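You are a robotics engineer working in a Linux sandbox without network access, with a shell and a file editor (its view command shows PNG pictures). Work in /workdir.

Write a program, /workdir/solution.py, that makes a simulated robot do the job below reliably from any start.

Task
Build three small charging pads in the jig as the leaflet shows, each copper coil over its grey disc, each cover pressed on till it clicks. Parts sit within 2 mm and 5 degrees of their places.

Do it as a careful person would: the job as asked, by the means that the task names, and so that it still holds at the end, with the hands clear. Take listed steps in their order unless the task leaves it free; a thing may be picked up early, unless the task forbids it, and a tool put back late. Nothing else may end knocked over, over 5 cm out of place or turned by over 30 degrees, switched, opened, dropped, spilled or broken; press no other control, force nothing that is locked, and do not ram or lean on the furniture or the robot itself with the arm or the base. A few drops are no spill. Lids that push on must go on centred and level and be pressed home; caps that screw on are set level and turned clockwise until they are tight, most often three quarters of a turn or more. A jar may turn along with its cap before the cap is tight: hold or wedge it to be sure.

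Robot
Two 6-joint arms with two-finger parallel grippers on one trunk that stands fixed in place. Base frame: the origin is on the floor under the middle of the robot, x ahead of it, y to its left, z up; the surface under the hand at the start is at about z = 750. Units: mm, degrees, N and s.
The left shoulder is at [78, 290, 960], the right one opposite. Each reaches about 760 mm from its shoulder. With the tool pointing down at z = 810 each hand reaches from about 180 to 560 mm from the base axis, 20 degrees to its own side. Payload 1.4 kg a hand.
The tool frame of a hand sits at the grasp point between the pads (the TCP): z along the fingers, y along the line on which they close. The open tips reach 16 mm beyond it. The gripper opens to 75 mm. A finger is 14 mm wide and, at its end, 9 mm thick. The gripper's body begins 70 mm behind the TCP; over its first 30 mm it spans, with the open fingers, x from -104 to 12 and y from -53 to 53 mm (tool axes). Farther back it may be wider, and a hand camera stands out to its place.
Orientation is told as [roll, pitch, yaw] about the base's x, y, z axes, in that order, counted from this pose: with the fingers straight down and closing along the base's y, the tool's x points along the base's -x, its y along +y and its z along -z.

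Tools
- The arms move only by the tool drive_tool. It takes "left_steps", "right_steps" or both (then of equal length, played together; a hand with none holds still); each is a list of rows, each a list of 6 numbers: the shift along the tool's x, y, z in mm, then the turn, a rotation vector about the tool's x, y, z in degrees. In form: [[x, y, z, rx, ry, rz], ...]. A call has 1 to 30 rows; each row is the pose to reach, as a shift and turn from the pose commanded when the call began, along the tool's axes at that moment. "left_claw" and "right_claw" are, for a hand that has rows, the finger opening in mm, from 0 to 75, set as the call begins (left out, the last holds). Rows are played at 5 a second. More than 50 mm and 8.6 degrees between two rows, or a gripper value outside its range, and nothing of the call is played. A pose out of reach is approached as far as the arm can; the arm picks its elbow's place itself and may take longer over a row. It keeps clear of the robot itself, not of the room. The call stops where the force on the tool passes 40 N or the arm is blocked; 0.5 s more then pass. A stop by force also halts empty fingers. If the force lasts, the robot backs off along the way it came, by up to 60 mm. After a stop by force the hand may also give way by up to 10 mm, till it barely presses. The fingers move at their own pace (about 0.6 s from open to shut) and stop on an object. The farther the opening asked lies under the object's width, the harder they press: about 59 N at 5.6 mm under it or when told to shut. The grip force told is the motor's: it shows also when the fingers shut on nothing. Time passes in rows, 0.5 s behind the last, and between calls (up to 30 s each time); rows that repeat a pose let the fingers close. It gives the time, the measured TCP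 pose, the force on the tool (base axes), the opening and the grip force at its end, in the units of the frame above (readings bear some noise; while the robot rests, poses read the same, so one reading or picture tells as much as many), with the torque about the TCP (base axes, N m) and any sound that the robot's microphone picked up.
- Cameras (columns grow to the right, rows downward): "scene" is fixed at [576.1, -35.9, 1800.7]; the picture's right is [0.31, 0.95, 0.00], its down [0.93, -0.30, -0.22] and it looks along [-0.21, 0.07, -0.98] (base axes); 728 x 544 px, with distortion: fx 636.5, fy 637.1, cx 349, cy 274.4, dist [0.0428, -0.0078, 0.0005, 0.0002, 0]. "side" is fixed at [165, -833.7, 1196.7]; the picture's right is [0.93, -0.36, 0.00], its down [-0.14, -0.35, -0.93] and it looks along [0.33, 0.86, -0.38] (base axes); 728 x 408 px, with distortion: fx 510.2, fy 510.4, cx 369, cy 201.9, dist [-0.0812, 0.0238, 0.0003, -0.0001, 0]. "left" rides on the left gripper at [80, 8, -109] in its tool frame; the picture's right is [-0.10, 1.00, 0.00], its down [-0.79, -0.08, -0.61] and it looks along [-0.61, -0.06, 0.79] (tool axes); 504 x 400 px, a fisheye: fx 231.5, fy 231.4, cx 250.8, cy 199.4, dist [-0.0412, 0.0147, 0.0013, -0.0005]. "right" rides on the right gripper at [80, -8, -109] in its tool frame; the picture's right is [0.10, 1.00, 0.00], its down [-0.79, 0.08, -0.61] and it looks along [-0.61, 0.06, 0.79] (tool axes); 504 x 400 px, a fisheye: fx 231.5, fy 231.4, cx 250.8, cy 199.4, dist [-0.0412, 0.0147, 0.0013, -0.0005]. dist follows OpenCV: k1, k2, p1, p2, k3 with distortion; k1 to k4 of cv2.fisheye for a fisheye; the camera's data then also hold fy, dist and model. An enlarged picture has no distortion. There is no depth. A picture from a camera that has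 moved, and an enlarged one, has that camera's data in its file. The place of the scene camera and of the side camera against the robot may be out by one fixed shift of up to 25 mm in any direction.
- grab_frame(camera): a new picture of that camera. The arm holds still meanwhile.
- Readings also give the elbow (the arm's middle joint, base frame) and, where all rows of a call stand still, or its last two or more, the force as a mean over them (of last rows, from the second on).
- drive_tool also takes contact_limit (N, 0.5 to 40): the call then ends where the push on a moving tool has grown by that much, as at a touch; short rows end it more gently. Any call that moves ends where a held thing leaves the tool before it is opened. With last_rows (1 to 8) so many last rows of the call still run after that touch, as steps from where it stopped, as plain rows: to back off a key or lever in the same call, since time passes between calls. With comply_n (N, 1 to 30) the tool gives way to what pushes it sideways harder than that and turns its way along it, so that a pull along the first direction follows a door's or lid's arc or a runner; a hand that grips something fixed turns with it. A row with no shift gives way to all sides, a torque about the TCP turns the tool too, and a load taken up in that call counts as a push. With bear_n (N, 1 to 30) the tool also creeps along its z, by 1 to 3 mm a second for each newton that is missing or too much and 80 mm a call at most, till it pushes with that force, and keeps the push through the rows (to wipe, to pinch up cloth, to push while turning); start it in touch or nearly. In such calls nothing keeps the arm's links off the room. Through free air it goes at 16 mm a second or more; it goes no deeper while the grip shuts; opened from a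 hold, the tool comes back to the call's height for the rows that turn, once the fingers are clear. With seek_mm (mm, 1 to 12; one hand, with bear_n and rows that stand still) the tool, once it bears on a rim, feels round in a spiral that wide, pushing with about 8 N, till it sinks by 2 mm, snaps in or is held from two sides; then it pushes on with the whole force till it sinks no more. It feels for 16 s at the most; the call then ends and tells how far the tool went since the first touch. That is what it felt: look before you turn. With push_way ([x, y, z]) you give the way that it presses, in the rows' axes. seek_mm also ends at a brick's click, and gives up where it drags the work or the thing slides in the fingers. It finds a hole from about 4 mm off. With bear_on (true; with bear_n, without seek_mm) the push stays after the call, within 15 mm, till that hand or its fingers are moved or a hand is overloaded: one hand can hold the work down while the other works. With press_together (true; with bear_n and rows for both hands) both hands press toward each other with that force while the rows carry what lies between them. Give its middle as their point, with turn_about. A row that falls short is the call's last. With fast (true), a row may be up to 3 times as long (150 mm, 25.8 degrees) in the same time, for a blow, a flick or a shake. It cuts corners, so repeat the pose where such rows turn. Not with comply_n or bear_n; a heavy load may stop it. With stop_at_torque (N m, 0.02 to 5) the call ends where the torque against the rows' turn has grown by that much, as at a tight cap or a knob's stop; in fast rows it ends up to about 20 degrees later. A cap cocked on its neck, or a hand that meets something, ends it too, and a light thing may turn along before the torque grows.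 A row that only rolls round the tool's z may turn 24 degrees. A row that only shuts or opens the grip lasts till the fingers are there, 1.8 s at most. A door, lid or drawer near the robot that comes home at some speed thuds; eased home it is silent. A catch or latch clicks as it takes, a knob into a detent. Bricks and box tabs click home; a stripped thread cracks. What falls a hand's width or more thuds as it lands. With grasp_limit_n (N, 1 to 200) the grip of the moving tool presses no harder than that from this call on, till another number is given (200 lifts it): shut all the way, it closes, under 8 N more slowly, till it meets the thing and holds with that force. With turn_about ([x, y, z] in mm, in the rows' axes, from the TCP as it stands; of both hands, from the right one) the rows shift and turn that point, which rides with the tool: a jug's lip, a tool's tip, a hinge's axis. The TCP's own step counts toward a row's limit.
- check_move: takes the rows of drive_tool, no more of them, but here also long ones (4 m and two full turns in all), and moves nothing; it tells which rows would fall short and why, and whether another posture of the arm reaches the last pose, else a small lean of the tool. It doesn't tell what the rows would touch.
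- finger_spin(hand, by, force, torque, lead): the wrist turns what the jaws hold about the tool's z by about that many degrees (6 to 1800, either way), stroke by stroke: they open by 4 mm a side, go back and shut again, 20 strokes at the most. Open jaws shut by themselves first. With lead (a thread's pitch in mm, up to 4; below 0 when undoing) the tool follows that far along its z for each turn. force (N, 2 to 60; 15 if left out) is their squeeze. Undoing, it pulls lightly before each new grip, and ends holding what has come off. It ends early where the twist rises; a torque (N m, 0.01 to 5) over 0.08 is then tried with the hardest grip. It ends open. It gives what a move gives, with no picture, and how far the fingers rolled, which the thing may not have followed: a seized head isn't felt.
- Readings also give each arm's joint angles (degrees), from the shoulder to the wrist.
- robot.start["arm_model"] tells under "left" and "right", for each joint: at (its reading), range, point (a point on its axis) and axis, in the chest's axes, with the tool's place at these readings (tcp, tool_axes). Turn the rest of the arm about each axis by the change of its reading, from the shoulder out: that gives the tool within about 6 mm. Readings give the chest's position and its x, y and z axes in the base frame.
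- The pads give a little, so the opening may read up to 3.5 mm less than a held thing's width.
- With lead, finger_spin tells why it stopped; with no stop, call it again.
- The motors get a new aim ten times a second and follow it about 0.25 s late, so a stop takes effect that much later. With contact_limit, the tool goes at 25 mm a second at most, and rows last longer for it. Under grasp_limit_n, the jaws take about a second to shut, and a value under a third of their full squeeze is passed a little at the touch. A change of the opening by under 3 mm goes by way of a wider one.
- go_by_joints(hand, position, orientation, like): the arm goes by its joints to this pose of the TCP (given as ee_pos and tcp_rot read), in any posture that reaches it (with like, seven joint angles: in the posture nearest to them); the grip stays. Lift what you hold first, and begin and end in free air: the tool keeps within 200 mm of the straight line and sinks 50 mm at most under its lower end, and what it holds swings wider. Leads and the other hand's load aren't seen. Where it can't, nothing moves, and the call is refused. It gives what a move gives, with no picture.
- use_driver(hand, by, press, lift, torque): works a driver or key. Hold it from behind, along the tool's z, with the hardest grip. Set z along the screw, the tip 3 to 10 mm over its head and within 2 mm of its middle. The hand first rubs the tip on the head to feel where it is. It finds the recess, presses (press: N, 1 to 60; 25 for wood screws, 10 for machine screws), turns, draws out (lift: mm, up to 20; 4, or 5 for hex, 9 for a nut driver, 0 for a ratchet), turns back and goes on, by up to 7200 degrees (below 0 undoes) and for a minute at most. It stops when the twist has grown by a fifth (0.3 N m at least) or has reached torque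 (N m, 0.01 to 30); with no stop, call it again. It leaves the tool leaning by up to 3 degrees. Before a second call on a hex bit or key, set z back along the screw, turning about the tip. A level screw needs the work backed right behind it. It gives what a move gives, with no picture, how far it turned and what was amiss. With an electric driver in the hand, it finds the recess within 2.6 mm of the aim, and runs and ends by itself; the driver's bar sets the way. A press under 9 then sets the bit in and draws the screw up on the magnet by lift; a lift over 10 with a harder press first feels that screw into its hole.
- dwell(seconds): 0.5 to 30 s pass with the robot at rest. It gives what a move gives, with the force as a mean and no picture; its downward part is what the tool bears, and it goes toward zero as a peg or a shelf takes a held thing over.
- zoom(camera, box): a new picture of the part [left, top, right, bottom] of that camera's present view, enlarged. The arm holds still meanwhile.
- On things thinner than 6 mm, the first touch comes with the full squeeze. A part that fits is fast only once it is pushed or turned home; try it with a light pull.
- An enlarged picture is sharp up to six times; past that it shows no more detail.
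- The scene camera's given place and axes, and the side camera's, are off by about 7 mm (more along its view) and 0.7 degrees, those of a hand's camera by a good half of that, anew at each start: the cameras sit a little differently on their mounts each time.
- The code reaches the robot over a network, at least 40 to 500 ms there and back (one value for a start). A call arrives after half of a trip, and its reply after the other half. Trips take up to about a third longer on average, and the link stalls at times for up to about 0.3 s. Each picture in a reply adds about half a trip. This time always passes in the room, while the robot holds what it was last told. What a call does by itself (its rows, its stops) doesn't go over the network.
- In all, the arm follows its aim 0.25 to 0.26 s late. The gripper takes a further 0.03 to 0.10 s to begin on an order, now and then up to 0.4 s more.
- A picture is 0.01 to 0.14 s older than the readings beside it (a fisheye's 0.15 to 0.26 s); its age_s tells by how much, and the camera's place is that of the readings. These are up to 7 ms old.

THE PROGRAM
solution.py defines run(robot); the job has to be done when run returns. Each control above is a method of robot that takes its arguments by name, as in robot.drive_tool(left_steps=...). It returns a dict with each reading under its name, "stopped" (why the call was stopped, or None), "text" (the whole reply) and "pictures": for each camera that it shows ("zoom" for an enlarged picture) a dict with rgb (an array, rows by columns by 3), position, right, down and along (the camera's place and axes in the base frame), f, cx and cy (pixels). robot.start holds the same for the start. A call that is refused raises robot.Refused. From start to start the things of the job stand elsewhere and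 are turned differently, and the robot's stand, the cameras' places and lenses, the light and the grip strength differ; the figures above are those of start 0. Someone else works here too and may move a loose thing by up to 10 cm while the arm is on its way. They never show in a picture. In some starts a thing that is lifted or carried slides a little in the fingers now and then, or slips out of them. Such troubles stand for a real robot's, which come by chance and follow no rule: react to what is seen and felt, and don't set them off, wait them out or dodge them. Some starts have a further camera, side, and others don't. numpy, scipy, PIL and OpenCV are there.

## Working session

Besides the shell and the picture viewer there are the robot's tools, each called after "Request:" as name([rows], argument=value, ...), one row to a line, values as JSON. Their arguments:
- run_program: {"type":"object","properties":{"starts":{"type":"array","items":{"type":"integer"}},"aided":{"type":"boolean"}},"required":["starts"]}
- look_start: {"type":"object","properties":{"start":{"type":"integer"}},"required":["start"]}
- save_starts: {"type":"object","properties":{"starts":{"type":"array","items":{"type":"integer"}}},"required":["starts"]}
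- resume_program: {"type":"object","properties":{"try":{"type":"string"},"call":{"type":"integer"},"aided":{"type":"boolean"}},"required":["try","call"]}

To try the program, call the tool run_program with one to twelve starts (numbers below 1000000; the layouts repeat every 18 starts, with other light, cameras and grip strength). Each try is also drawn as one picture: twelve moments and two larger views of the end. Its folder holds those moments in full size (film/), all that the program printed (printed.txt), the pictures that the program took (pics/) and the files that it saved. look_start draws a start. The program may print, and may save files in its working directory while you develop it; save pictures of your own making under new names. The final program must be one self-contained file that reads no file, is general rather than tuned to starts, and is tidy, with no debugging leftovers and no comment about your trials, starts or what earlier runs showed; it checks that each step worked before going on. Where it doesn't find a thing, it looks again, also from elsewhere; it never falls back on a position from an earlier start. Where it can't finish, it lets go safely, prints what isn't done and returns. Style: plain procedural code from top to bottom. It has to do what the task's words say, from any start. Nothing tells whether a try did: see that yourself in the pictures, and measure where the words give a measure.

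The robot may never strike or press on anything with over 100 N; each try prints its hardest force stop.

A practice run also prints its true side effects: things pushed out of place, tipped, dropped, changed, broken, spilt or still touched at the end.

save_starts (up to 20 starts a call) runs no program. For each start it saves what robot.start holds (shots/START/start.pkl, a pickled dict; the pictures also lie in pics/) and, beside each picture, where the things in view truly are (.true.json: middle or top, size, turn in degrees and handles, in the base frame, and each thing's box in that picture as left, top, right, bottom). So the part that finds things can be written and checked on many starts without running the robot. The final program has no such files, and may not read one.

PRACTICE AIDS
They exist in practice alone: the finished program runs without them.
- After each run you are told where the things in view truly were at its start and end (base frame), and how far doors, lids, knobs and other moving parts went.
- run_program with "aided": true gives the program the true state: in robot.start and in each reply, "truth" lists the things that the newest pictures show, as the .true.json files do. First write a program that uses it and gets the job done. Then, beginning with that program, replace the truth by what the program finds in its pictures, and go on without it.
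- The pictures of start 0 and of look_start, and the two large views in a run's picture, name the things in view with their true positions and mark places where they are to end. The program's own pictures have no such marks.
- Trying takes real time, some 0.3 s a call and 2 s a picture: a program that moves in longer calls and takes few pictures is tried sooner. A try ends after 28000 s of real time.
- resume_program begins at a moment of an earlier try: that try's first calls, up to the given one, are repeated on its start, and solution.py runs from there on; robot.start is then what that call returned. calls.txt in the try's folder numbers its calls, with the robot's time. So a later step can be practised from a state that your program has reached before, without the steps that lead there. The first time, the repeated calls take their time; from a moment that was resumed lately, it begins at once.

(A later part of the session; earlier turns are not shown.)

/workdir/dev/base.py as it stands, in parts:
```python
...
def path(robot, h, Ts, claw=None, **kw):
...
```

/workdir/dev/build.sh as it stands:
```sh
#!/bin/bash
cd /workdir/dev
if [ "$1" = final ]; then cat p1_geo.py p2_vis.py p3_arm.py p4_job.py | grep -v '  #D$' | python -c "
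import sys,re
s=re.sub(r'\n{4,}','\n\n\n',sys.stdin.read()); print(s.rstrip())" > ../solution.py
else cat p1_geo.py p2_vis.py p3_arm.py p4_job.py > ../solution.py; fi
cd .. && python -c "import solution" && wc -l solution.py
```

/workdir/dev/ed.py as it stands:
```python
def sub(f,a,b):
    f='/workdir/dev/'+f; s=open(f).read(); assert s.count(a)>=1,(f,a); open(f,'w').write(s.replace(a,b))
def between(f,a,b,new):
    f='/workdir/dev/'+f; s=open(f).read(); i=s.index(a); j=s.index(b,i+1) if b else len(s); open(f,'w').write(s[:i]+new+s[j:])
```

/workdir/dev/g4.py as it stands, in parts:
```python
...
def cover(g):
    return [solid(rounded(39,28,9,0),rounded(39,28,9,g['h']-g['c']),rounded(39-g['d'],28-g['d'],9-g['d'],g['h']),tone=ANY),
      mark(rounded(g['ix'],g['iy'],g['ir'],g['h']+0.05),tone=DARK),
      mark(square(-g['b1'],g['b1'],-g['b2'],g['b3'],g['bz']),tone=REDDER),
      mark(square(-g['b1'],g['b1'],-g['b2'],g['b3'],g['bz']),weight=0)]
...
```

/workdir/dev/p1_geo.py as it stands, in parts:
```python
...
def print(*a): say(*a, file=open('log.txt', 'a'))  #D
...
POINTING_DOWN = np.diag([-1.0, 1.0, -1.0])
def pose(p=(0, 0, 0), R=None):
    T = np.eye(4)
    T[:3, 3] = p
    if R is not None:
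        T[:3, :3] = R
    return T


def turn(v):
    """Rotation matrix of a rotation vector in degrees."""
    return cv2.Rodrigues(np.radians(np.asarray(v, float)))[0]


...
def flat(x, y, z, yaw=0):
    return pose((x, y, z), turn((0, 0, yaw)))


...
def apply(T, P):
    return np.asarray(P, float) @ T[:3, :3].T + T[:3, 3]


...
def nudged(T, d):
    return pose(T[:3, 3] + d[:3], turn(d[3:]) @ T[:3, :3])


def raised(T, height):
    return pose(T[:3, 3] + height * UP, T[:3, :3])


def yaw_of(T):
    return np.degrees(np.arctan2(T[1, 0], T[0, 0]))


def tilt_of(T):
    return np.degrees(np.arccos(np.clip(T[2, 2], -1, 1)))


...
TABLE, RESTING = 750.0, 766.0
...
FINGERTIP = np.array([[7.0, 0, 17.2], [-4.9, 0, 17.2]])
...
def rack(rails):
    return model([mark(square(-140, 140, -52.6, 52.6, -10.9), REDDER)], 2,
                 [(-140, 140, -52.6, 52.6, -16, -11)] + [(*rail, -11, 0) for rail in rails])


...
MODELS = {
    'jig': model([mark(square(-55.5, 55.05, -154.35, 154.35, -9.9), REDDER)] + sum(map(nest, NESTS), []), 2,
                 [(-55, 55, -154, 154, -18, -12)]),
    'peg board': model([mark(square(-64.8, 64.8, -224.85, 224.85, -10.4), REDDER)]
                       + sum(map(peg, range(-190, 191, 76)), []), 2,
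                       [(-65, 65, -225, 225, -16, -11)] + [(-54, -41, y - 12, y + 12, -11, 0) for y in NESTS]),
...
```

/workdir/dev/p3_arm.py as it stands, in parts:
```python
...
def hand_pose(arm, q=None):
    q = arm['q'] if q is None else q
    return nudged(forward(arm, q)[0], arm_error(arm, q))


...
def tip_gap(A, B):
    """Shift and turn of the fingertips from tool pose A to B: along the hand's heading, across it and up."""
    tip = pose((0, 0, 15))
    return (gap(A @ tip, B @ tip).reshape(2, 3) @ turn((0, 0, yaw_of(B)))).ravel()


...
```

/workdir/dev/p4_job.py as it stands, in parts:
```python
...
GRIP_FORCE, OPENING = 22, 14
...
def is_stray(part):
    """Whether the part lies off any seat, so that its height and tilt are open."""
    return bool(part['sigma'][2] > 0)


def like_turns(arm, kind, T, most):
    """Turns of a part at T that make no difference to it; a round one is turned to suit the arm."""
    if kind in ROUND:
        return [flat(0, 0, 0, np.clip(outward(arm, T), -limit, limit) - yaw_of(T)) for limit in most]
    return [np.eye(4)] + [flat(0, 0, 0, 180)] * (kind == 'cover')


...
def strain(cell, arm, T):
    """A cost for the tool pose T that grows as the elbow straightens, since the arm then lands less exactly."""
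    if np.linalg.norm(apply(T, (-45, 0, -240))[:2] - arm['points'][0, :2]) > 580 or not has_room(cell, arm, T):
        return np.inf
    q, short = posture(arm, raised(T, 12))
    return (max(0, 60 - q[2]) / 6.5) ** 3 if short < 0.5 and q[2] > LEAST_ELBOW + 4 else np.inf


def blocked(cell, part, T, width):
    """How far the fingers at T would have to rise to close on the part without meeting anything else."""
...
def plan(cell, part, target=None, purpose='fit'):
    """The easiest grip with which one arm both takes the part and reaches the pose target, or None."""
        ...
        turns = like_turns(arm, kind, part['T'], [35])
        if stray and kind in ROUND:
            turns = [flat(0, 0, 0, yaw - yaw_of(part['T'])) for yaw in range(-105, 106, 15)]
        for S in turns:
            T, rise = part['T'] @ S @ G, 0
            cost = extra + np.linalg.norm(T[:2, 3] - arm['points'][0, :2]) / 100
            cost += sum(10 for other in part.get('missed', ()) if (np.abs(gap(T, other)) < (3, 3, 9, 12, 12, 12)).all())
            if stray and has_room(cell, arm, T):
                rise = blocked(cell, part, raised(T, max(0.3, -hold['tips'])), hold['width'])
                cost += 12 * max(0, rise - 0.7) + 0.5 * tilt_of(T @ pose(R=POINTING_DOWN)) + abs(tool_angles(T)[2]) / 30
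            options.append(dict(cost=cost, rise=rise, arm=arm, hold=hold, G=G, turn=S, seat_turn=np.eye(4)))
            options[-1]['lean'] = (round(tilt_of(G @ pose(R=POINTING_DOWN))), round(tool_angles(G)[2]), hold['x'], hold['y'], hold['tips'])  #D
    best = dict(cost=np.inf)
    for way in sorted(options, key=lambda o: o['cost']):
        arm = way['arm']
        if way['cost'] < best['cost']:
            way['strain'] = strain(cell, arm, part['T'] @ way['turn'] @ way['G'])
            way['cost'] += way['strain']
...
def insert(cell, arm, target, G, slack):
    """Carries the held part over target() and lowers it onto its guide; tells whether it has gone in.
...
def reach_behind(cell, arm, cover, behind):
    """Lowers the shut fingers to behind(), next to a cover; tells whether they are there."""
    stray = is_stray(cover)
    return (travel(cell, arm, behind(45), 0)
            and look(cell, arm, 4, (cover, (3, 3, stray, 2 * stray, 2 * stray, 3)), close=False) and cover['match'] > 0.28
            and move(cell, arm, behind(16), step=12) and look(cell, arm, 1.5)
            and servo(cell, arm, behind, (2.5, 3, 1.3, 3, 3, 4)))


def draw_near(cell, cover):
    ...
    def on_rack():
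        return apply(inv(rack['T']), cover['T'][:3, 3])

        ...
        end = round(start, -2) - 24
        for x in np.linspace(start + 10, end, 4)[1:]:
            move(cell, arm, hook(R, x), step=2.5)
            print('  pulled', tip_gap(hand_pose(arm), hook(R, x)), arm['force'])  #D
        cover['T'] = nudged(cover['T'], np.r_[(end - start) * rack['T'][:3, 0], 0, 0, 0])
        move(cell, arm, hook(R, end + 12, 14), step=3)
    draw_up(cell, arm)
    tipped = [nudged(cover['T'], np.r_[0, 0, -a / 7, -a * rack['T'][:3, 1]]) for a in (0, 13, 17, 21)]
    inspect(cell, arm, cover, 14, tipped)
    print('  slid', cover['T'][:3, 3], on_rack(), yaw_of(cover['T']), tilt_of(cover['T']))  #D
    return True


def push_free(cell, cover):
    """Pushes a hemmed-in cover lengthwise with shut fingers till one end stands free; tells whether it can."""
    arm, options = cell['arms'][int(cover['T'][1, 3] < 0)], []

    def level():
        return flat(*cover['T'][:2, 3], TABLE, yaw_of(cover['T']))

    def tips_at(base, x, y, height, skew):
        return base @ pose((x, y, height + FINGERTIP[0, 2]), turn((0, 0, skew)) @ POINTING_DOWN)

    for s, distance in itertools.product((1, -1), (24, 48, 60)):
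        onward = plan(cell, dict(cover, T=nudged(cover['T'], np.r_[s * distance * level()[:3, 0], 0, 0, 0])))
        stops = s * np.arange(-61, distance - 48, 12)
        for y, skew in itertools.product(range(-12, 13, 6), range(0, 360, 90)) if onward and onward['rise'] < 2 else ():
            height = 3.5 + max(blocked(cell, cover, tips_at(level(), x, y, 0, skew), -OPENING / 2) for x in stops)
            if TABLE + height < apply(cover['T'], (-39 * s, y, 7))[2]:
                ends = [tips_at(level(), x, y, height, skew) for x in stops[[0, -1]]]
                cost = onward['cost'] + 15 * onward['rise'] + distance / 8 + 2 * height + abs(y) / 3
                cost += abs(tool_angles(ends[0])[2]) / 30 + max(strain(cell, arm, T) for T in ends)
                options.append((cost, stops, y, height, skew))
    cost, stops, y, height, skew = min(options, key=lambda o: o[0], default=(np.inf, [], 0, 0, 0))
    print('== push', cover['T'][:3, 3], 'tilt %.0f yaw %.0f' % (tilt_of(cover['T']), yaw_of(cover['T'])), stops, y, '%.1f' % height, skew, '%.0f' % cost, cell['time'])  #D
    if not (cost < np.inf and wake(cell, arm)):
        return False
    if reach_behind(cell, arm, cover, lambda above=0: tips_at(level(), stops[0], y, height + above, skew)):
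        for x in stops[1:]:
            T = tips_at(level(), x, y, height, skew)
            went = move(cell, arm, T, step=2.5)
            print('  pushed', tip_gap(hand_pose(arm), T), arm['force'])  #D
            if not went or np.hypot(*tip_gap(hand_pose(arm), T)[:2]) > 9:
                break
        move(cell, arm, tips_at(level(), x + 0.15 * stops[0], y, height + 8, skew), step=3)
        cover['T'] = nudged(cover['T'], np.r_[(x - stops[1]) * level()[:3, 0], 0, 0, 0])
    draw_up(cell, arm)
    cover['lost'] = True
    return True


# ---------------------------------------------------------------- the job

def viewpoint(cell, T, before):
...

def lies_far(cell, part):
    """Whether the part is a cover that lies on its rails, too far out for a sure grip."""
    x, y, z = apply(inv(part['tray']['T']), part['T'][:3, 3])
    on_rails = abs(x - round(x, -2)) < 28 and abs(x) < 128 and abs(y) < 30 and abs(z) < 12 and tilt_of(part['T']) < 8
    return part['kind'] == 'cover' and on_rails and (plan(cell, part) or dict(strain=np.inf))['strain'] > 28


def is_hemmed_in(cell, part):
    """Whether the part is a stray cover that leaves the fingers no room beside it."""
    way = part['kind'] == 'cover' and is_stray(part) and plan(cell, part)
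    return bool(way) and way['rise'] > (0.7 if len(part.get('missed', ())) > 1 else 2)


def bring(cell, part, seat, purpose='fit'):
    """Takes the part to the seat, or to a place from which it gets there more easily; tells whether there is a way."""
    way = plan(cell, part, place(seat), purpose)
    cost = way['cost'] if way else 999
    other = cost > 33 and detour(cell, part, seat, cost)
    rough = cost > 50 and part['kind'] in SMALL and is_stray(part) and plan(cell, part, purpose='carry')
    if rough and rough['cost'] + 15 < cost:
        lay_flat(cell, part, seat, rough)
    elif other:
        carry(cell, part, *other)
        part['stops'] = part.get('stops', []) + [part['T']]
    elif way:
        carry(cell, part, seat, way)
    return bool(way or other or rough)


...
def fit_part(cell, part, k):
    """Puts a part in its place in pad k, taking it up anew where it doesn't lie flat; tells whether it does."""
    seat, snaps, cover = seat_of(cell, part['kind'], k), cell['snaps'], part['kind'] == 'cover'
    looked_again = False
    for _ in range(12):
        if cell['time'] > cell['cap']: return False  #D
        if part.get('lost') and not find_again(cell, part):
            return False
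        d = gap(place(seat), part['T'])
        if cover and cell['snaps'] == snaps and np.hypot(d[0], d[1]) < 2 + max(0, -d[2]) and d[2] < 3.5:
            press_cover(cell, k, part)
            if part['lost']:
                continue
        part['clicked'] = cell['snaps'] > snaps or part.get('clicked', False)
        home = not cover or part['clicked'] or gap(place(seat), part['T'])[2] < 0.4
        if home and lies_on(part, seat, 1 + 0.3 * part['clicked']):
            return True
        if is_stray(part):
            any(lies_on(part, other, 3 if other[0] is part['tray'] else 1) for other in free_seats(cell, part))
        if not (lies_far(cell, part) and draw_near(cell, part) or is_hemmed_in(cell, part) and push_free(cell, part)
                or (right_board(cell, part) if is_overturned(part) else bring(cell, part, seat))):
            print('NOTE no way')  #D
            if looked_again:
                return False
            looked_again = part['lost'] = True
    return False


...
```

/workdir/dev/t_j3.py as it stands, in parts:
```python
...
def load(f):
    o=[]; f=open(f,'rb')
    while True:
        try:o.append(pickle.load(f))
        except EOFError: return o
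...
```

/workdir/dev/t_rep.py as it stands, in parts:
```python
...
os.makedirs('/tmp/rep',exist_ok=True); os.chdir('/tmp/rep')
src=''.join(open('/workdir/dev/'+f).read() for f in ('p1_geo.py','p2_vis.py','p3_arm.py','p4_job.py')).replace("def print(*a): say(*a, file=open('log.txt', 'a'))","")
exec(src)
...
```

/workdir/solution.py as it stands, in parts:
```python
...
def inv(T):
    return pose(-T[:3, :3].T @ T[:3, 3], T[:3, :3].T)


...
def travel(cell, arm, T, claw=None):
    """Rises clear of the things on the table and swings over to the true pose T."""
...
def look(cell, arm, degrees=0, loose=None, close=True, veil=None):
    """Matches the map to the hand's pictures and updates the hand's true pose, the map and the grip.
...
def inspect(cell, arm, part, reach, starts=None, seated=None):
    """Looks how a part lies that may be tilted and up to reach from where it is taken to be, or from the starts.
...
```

```bash
cd /workdir; grep -n "SH\|test drop\|== \|closed" /tmp/l147.txt | head -50; awk '/test drop -1/{p=1} p' /tmp/l147.txt | head -14
```

```text
1:test drop -1 [390 -0 789]
4:== cover [388 -0 767] to [374 34] right (10, 0, 20, 0, 4) 35 779
5:== cover [387 -0 767] to [374 34] right (10, 0, 20, 0, 4) 46 837
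6:== cover [387 -0 768] to [374 34] right (10, 0, 20, 0, 4) 55 900
7:SH [403, -50, 795] yaw -85 tilt 47
9:SH [399, -71, 777] yaw -94 tilt 6
11:closed 55
14:test drop 0 [479 -280 774]
17:== push [479 -281 756] tilt 0 yaw 91 [61 49 37 25 13 1] 0 8 270 -121 980
21:== cover [480 -327 756] to [374 34] right (0, 0, -20, 0, 4) 17 1051
22:closed 55
25:test drop 1 [362 75 791]
28:== push [358 66 767] tilt 16 yaw 2 [-61 -49 -37 -25 -13 -1 11] 12 13 270 -106 1127
32:== push [358 65 767] tilt 20 yaw -176 [-61 -49 -37 -25 -13 -1] -12 21 90 6 1192
36:== cover [317 64 763] to [374 34] left (0, 0, 0, 0, 1) 13 1260
37:SH [400, 140, 773] yaw -90 tilt 1
39:SH [400, 140, 773] yaw -90 tilt 2
41:SH [400, 140, 774] yaw -89 tilt 4
43:SH [400, 140, 775] yaw -89 tilt 6
45:SH [400, 140, 775] yaw -89 tilt 8
47:SH [400, 140, 776] yaw -89 tilt 8
48:SH [400, 139, 777] yaw -89 tilt 11
50:SH [400, 139, 777] yaw -89 tilt 12
52:== cover [317 64 763] to [375 34] left (0, 0, -20, 0, 4) 21 1338
53:closed 55
test drop -1 [390 -0 789]
T [419, 3, 773] yaw -75 tilt 19
found [388 -0 767] yaw 16 tilt 19
== cover [388 -0 767] to [374 34] right (10, 0, 20, 0, 4) 35 779
== cover [387 -0 767] to [374 34] right (10, 0, 20, 0, 4) 46 837
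== cover [387 -0 768] to [374 34] right (10, 0, 20, 0, 4) 55 900
SH [403, -50, 795] yaw -85 tilt 47
T [409, -49, 796] yaw 95 tilt 47
SH [399, -71, 777] yaw -94 tilt 6
T [405, -71, 780] yaw 86 tilt 6
closed 55
T [417, 1, 795] yaw -75 tilt 20
T [508, -276, 809] yaw 1 tilt 1
test drop 0 [479 -280 774]
```

```bash
cd /workdir; cat > /tmp/e2.py <<'EOF'
import sys; sys.path.insert(0,'/workdir/dev')
from ed import *
F='p4_job.py'
sub(F,"""                rise = blocked(cell, part, raised(T, max(0.3, -hold['tips'])), hold['width'])
""","""                rise = max(0, blocked(cell, part, raised(T, max(0.3, -hold['tips'])), hold['width']))
                if kind == 'cover' and rise > 4:
                    continue
""")
between(F,"def push_free(cell, cover):","# ---------------------------------------------------------------- the job",'''def push_free(cell, cover):
    """Pushes a hemmed-in cover lengthwise with shut fingers till one end stands free; tells whether it can."""
    arm, tried, options = cell['arms'][int(cover['T'][1, 3] < 0)], cover.setdefault('pushes', []), []

    def level():
        return flat(*cover['T'][:2, 3], TABLE, yaw_of(cover['T']))

    def tips_at(x, y, height, skew):
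        return level() @ pose((x, y, height + FINGERTIP[0, 2]), turn((0, 0, skew)) @ POINTING_DOWN)

    for s, distance in itertools.product((1, -1), (32, 44, 56)) if len(tried) < 4 else ():
        shift, stops = s * distance * level()[:3, 0], s * np.arange(-68, distance - 47, 12)
        onward = plan(cell, dict(cover, T=nudged(cover['T'], np.r_[shift, 0, 0, 0])))
        for y, skew in itertools.product(range(-12, 13, 6), (0, 180)) if onward and onward['rise'] < 2 else ():
            height = 3.5 + max(blocked(cell, cover, tips_at(x, y, 0, skew), -OPENING / 2) for x in stops)
            if TABLE + height < apply(cover['T'], (-39 * s, y, 7))[2]:
                cost = onward['cost'] + 15 * onward['rise'] + distance / 8 + 2 * height + abs(y) / 3
                cost += max(0, 290 - cover['T'][0, 3] - shift[0]) + 40 * sum(shift @ other > 0 for other in tried)
                cost += max(strain(cell, arm, tips_at(x, y, height, skew)) for x in stops[[0, -1]])
                options.append((cost, shift, stops, y, height, skew))
    options = [option for option in options if option[0] < np.inf]
    if not (options and wake(cell, arm)):
        return False
    _, shift, stops, y, height, skew = min(options, key=lambda o: o[0])
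    print('== push', cover['T'][:3, 3], 'tilt %.0f yaw %.0f' % (tilt_of(cover['T']), yaw_of(cover['T'])), shift[:2], y, '%.1f' % height, skew, '%.0f' % _, cell['time'])  #D
    tried.append(shift)
    if reach_behind(cell, arm, cover, lambda above=0: tips_at(stops[0], y, height + above, skew)):
        for x in stops[1:]:
            T = tips_at(x, y, height, skew)
            if not move(cell, arm, T, step=2.5) or np.hypot(*tip_gap(hand_pose(arm), T)[:2]) > 9:
                print('NOTE jammed', x)  #D
                break
        move(cell, arm, tips_at(x + 9 * np.sign(stops[0]), y, height + 8, skew), step=3)
        cover['T'] = nudged(cover['T'], np.r_[shift, 0, 0, 0])
    draw_up(cell, arm)
    cover['lost'] = True
    return True


''')
between(F,"def is_hemmed_in(cell, part):","def bring(",'''def is_hemmed_in(cell, part):
    """Whether the part is a stray cover that the fingers cannot get round where it lies."""
    most = 0.7 if len(part.get('missed', ())) > 1 else 2
    return part['kind'] == 'cover' and is_stray(part) and (plan(cell, part) or dict(rise=np.inf))['rise'] > most


''')
EOF
python /tmp/e2.py; cat > dev/t_push.py <<'EOF'
exec(open('/workdir/dev/t_rep.py').read())
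import time as tt
def wake(*a): return True
def reach_behind(*a): a[3](45); return True
def move(*a,**k): return True
def draw_up(*a): pass
L=['036_start120/cp_2190','036_start112/cp_2934','036_start113/cp_2275','036_start113/cp_2998','036_start123/cp_2395']+[max(glob.glob('/workdir/runs/039_start%d/cp_*'%s),key=lambda f:int(f.split('_')[-1][:-4]))[14:-4] for s in (146,148,158)]
for f in L:
    cell=pickle.load(open('/workdir/runs/%s.pkl'%f,'rb'))
    for b in cell['bodies']: b['model']=MODELS[b['kind']]
    for c in [b for b in cell['bodies'] if b['kind']=='cover' and is_stray(b)]:
        c['lost']=False; T=c['T']
        t=tt.time(); w=plan(cell,c); print(f,c['T'][:3,3],'jig',cell['jig']['T'][:2,3],'rise',w and w['rise'],lies_far(cell,c),is_hemmed_in(cell,c))
        for _ in range(2): r=push_free(cell,c); c.update(T=T,lost=False)
        print('  %.1f s'%(tt.time()-t), r)
EOF
python dev/t_push.py 2>&1 | grep -v jammed
```

```text
036_start120/cp_2190 [373.66  12.3  774.33] jig [371.27  47.3 ] rise None False True
== push [373.66  12.3  774.33] tilt 6 yaw 9 [43.48  6.77] -12 9.5 0 37 2190.3
== push [373.66  12.3  774.33] tilt 6 yaw 9 [43.48  6.77] -12 9.5 0 77 2190.3
  15.4 s True
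036_start112/cp_2934 [303.92  53.27 767.85] jig [317.05  -9.67] rise None False True
== push [303.92  53.27 767.85] tilt 18 yaw -8 [-31.71   4.28] -6 9.5 0 75 2934.5
== push [303.92  53.27 767.85] tilt 18 yaw -8 [-31.71   4.28] -6 9.5 0 115 2934.5
  13.2 s True
036_start113/cp_2275 [ 375.27 -105.91  768.37] jig [358.75 -71.65] rise 2.093856985887487 False True
== push [ 375.27 -105.91  768.37] tilt 19 yaw 9 [43.47  6.8 ] -12 9.5 0 42 2275.4
== push [ 375.27 -105.91  768.37] tilt 19 yaw 9 [43.47  6.8 ] -12 9.5 0 82 2275.4
  15.5 s True
036_start113/cp_2998 [ 375.59 -106.2   768.18] jig [358.75 -71.65] rise 1.9389682201911684 False True
== push [ 375.59 -106.2   768.18] tilt 19 yaw 9 [43.46  6.85] -12 9.5 0 42 2998.8
== push [ 375.59 -106.2   768.18] tilt 19 yaw 9 [43.46  6.85] -12 9.5 0 82 2998.8
  15.4 s True
036_start113/cp_2998 [ 554.07 -353.7   756.47] jig [358.75 -71.65] rise 3.778284208615105 False True
== push [ 554.07 -353.7   756.47] tilt 1 yaw 99 [-5.14 31.58] 0 8.5 0 30 2998.8
== push [ 554.07 -353.7   756.47] tilt 1 yaw 99 [-5.14 31.58] 0 8.5 0 70 2998.8
  11.0 s True
036_start123/cp_2395 [361.69 -15.73 767.94] jig [361.52 -83.11] rise None False True
  12.5 s False
039_start146/cp_2143 [386.14  21.15 767.44] jig [386.26 -12.44] rise None False True
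== push [386.14  21.15 767.44] tilt 18 yaw 180 [56.   -0.13] -12 9.5 180 49 2143.6
== push [386.14  21.15 767.44] tilt 18 yaw 180 [56.   -0.13] -12 9.5 180 89 2143.6
  12.0 s True
039_start148/cp_1084 [227.01  38.08 761.24] jig [300.94  -5.61] rise None False True
  11.2 s False
039_start158/cp_2139 [363.66  81.02 768.27] jig [351.78  45.44] rise None False True
== push [363.66  81.02 768.27] tilt 19 yaw -9 [43.41 -7.21] 6 10.9 0 48 2139.8
== push [363.66  81.02 768.27] tilt 19 yaw -9 [43.41 -7.21] 6 10.9 0 88 2139.8
  10.3 s True
```

```bash
cd /workdir; cat > dev/t_push2.py <<'EOF'
exec(open('/workdir/dev/t_rep.py').read())
def wake(*a): return True
def reach_behind(*a): a[3](45); return True
def move(*a,**k): return True
def draw_up(*a): pass
for s in (127,147,149):
    f=sorted(glob.glob('/workdir/runs/039_start%d/cp_*'%s),key=lambda f:int(f.split('_')[-1][:-4]))[6]
    cell=pickle.load(open(f,'rb'))
    for b in cell['bodies']: b['model']=MODELS[b['kind']]
    c=max([b for b in cell['bodies'] if b['kind']=='cover'],key=lambda b:b['T'][0,3]); rack=cell['cover rack']
    for x,z,a in ((78,-2,17),(83,-0.7,20),(78,-5,17),(80,-8,19)):
        c.update(T=rack['T']@pose((x,0,z),turn((0,-a,0))@turn((0,0,90))),sigma=np.array([1,1,1,2,2,1.]),lost=False); c.pop('pushes',0)
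        w=plan(cell,c); h=is_hemmed_in(cell,c); print(s,x,z,a,w and (round(w['rise'],1),round(w['cost']),w['lean']),h,h and push_free(cell,c))
EOF
python dev/t_push2.py 2>&1 | grep -v jammed
```

```text
127 78 -2 17 (0, 19, (0, 0, 0, 0, 4.4)) False False
127 83 -0.7 20 (np.float64(0.3), 20, (0, 0, 0, 0, 4.4)) False False
== push [ 598.18 -309.09  761.  ] tilt 17 yaw 98 [  5.87 -43.61] 12 8.5 0 65 590.1
127 78 -5 17 (np.float64(2.4), 38, (0, 0, 0, 0, 4.4)) True True
== push [ 600.16 -308.82  758.  ] tilt 19 yaw 98 [  5.87 -43.61] 12 8.5 0 113 590.1
127 80 -8 19 None True True
147 78 -2 17 (0, 21, (0, 0, 0, 0, 4.4)) False False
147 83 -0.7 20 (np.float64(0.3), 21, (0, 0, 0, 0, 4.4)) False False
147 78 -5 17 (np.float64(2.4), 41, (0, 0, 0, 0, 4.4)) True False
147 80 -8 19 None True False
149 78 -2 17 (0, 19, (0, 0, 0, 0, 4.4)) False False
149 83 -0.7 20 (np.float64(0.3), 20, (0, 0, 0, 0, 4.4)) False False
== push [ 587.9  -349.06  761.  ] tilt 17 yaw 91 [  0.64 -44.  ] 12 8.5 0 52 561.1
149 78 -5 17 (np.float64(2.4), 39, (0, 0, 0, 0, 4.4)) True True
== push [ 589.9  -349.03  758.  ] tilt 19 yaw 91 [  0.64 -44.  ] 12 8.5 0 95 561.1
149 80 -8 19 None True True
```

```bash
cd /workdir; cat > /tmp/e3.py <<'EOF'
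import sys; sys.path.insert(0,'/workdir/dev')
from ed import *
F='p4_job.py'
sub(F,"if kind == 'cover' and rise > 4:","if kind == 'cover' and rise > 4 and not on_rails(part):")
sub(F,'''def like_turns(arm, kind, T, most):''','''def on_rails(part):
    """Whether the part is a cover that lies on a pair of its rack's rails, flat or tipped over one of them."""
    x, y, z = apply(inv(part['tray']['T']), part['T'][:3, 3])
    return part['kind'] == 'cover' and abs(x - round(x, -2)) < 30 and abs(x) < 130 and abs(y) < 30 and abs(z) < 12


def like_turns(arm, kind, T, most):''')
between(F,"def lies_far(cell, part):","def bring(",'''def lies_far(cell, part):
    """Whether the part is a cover that lies flat on its rails, too far out for a sure grip."""
    return on_rails(part) and tilt_of(part['T']) < 8 and (plan(cell, part) or dict(strain=np.inf))['strain'] > 28


def is_hemmed_in(cell, part):
    """Whether the part is a fallen cover that the fingers cannot get round where it lies."""
    fallen = part['kind'] == 'cover' and is_stray(part) and not on_rails(part)
    most = 0.7 if len(part.get('missed', ())) > 1 else 2
    return fallen and (plan(cell, part) or dict(rise=np.inf))['rise'] > most


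''')
sub(F,"""    inspect(cell, arm, cover, 14, tipped)
""","""    if inspect(cell, arm, cover, 14, tipped) and on_rails(cover):
        cover['T'] = raised(cover['T'], np.clip(on_rack()[2], -2.2, 0) - on_rack()[2])
""")
sub(F,"""    stray = is_stray(cover)
    return (travel(cell, arm, behind(45), 0)
            and look(cell, arm, 4, (cover, (3, 3, stray, 2 * stray, 2 * stray, 3)), close=False) and cover['match'] > 0.28
            and move""","""    stray = is_stray(cover)
    loose = cover, (3, 3, stray, 2 * stray, 2 * stray, 3)
    return (travel(cell, arm, behind(45), 0) and look(cell, arm, 4, loose, close=False) and cover['match'] > 0.28
            and move""")
sub(F,"""    looked_again = False
    for _ in range(12):""","""    looked_again = False
    for _ in range(14):""")
EOF
python /tmp/e3.py; python dev/t_push2.py 2>&1 | grep -v jammed | cut -c1-80 | head -5; python dev/t_127.py 2>&1 | tail -2; dev/build.sh final; diff dev/sol_035.txt solution.py; awk 'length>120' solution.py | wc -l; python -m pyflakes solution.py 2>&1 | head
```

```text
127 78 -2 17 (0, 19, (0, 0, 0, 0, 4.4)) False False
127 83 -0.7 20 (np.float64(0.3), 20, (0, 0, 0, 0, 4.4)) False False
127 78 -5 17 (np.float64(2.4), 38, (0, 0, 0, 0, 4.4)) False False
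127 80 -8 19 (np.float64(6.9), 94, (0, 0, 0, 0, 4.4)) False False
147 78 -2 17 (0, 21, (0, 0, 0, 0, 4.4)) False False
   on rack [90.03  1.27 -6.  ] tilt 2.3 tip [[130.2, -6.7, 36.4], [130.1, 5.2, 36.8]] elbow 69 [-23.42  -1.97  98.09]
far True None True
1817 solution.py
1193a1194,1199
> def on_rails(part):
>     """Whether the part is a cover that lies on a pair of its rack's rails, flat or tipped over one of them."""
>     x, y, z = apply(inv(part['tray']['T']), part['T'][:3, 3])
>     return part['kind'] == 'cover' and abs(x - round(x, -2)) < 30 and abs(x) < 130 and abs(y) < 30 and abs(z) < 12
> 
> 
1264c1270
<             T = part['T'] @ S @ G
---
>             T, rise = part['T'] @ S @ G, 0
1268c1274,1276
<                 rise = blocked(cell, part, raised(T, max(0.3, -hold['tips'])), hold['width'])
---
>                 rise = max(0, blocked(cell, part, raised(T, max(0.3, -hold['tips'])), hold['width']))
>                 if kind == 'cover' and rise > 4 and not on_rails(part):
>                     continue
1270c1278
<             options.append(dict(cost=cost, arm=arm, hold=hold, G=G, turn=S, seat_turn=np.eye(4)))
---
>             options.append(dict(cost=cost, rise=rise, arm=arm, hold=hold, G=G, turn=S, seat_turn=np.eye(4)))
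1542a1551,1559
> def reach_behind(cell, arm, cover, behind):
>     """Lowers the shut fingers to behind(), next to a cover; tells whether they are there."""
>     stray = is_stray(cover)
>     loose = cover, (3, 3, stray, 2 * stray, 2 * stray, 3)
>     return (travel(cell, arm, behind(45), 0) and look(cell, arm, 4, loose, close=False) and cover['match'] > 0.28
>             and move(cell, arm, behind(16), step=12) and look(cell, arm, 1.5)
>             and servo(cell, arm, behind, (2.5, 3, 1.3, 3, 3, 4)))
> 
> 
1544c1561
<     """Hooks a far cover with shut fingers and slides it nearer, till it tips over its rail and faces the hand."""
---
>     """Hooks a far cover and slides it nearer till it tips over its rail toward the hand; tells whether it can."""
1545a1563
>     cover.update(T=flat(*cover['T'][:2, 3], rack['T'][2, 3], yaw_of(cover['T'])), sigma=np.array(PART_SIGMA))
1557,1565c1575,1577
< 
<     def behind(height=0):
<         return hook(R, on_rack()[0] + 10, height)
< 
<     if not (cost < np.inf and wake(cell, arm) and travel(cell, arm, behind(45), 0)):
<         return
<     if (look(cell, arm, 4, (cover, (3, 3, 0, 0, 0, 3)), close=False) and cover['match'] > 0.28
<             and move(cell, arm, behind(16), step=12) and look(cell, arm, 1.5)
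<             and servo(cell, arm, behind, (2.5, 3, 1.3, 3, 3, 4))):
---
>     if not (cost < np.inf and wake(cell, arm)):
>         return False
>     if reach_behind(cell, arm, cover, lambda height=0: hook(R, on_rack()[0] + 10, height)):
1574c1586,1625
<     inspect(cell, arm, cover, 14, tipped)
---
>     if inspect(cell, arm, cover, 14, tipped) and on_rails(cover):
>         cover['T'] = raised(cover['T'], np.clip(on_rack()[2], -2.2, 0) - on_rack()[2])
>     return True
> 
> 
> def push_free(cell, cover):
>     """Pushes a hemmed-in cover lengthwise with shut fingers till one end stands free; tells whether it can."""
>     arm, tried, options = cell['arms'][int(cover['T'][1, 3] < 0)], cover.setdefault('pushes', []), []
> 
>     def level():
>         return flat(*cover['T'][:2, 3], TABLE, yaw_of(cover['T']))
> 
>     def tips_at(x, y, height, skew):
>         return level() @ pose((x, y, height + FINGERTIP[0, 2]), turn((0, 0, skew)) @ POINTING_DOWN)
> 
>     for s, distance in itertools.product((1, -1), (32, 44, 56)) if len(tried) < 4 else ():
>         shift, stops = s * distance * level()[:3, 0], s * np.arange(-68, distance - 47, 12)
>         onward = plan(cell, dict(cover, T=nudged(cover['T'], np.r_[shift, 0, 0, 0])))
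>         for y, skew in itertools.product(range(-12, 13, 6), (0, 180)) if onward and onward['rise'] < 2 else ():
>             height = 3.5 + max(blocked(cell, cover, tips_at(x, y, 0, skew), -OPENING / 2) for x in stops)
>             if TABLE + height < apply(cover['T'], (-39 * s, y, 7))[2]:
>                 cost = onward['cost'] + 15 * onward['rise'] + distance / 8 + 2 * height + abs(y) / 3
>                 cost += max(0, 290 - cover['T'][0, 3] - shift[0]) + 40 * sum(shift @ other > 0 for other in tried)
>                 cost += max(strain(cell, arm, tips_at(x, y, height, skew)) for x in stops[[0, -1]])
>                 options.append((cost, shift, stops, y, height, skew))
>     options = [option for option in options if option[0] < np.inf]
>     if not (options and wake(cell, arm)):
>         return False
>     _, shift, stops, y, height, skew = min(options, key=lambda o: o[0])
>     tried.append(shift)
>     if reach_behind(cell, arm, cover, lambda above=0: tips_at(stops[0], y, height + above, skew)):
>         for x in stops[1:]:
>             T = tips_at(x, y, height, skew)
>             if not move(cell, arm, T, step=2.5) or np.hypot(*tip_gap(hand_pose(arm), T)[:2]) > 9:
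>                 break
>         move(cell, arm, tips_at(x + 9 * np.sign(stops[0]), y, height + 8, skew), step=3)
>         cover['T'] = nudged(cover['T'], np.r_[shift, 0, 0, 0])
>     draw_up(cell, arm)
>     cover['lost'] = True
>     return True
1635,1638c1686,1694
<     """Whether the part is a cover that lies on its rails, too far out for a sure grip."""
<     x, y, z = apply(inv(part['tray']['T']), part['T'][:3, 3])
<     on_rails = abs(x - round(x, -2)) < 20 and abs(x) < 120 and abs(y) < 30 and z > -3 and tilt_of(part['T']) < 6
<     return part['kind'] == 'cover' and on_rails and (plan(cell, part) or dict(strain=np.inf))['strain'] > 28
---
>     """Whether the part is a cover that lies flat on its rails, too far out for a sure grip."""
>     return on_rails(part) and tilt_of(part['T']) < 8 and (plan(cell, part) or dict(strain=np.inf))['strain'] > 28
> 
> 
> def is_hemmed_in(cell, part):
>     """Whether the part is a fallen cover that the fingers cannot get round where it lies."""
>     fallen = part['kind'] == 'cover' and is_stray(part) and not on_rails(part)
>     most = 0.7 if len(part.get('missed', ())) > 1 else 2
>     return fallen and (plan(cell, part) or dict(rise=np.inf))['rise'] > most
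1674c1730,1731
<     for _ in range(12):
---
>     looked_again = False
>     for _ in range(14):
1688,1691c1745,1749
<         if lies_far(cell, part):
<             draw_near(cell, part)
<         elif not (right_board(cell, part) if is_overturned(part) else bring(cell, part, seat)):
<             return False
---
>         if not (lies_far(cell, part) and draw_near(cell, part) or is_hemmed_in(cell, part) and push_free(cell, part)
>                 or (right_board(cell, part) if is_overturned(part) else bring(cell, part, seat))):
>             if looked_again:
>                 return False
>             looked_again = part['lost'] = True
0
python3.13: No module named pyflakes
```

```bash
cd /workdir && wc -l solution.py && cp solution.py dev/sol_040.txt && grep -c '#D' solution.py; grep -n 'truth\|open(' solution.py | head; python -c "import solution; print('ok')"; ls runs | tail -5
```

```text
1817 solution.py
0
ok
039_start146
039_start147
039_start148
039_start149
039_start158
```

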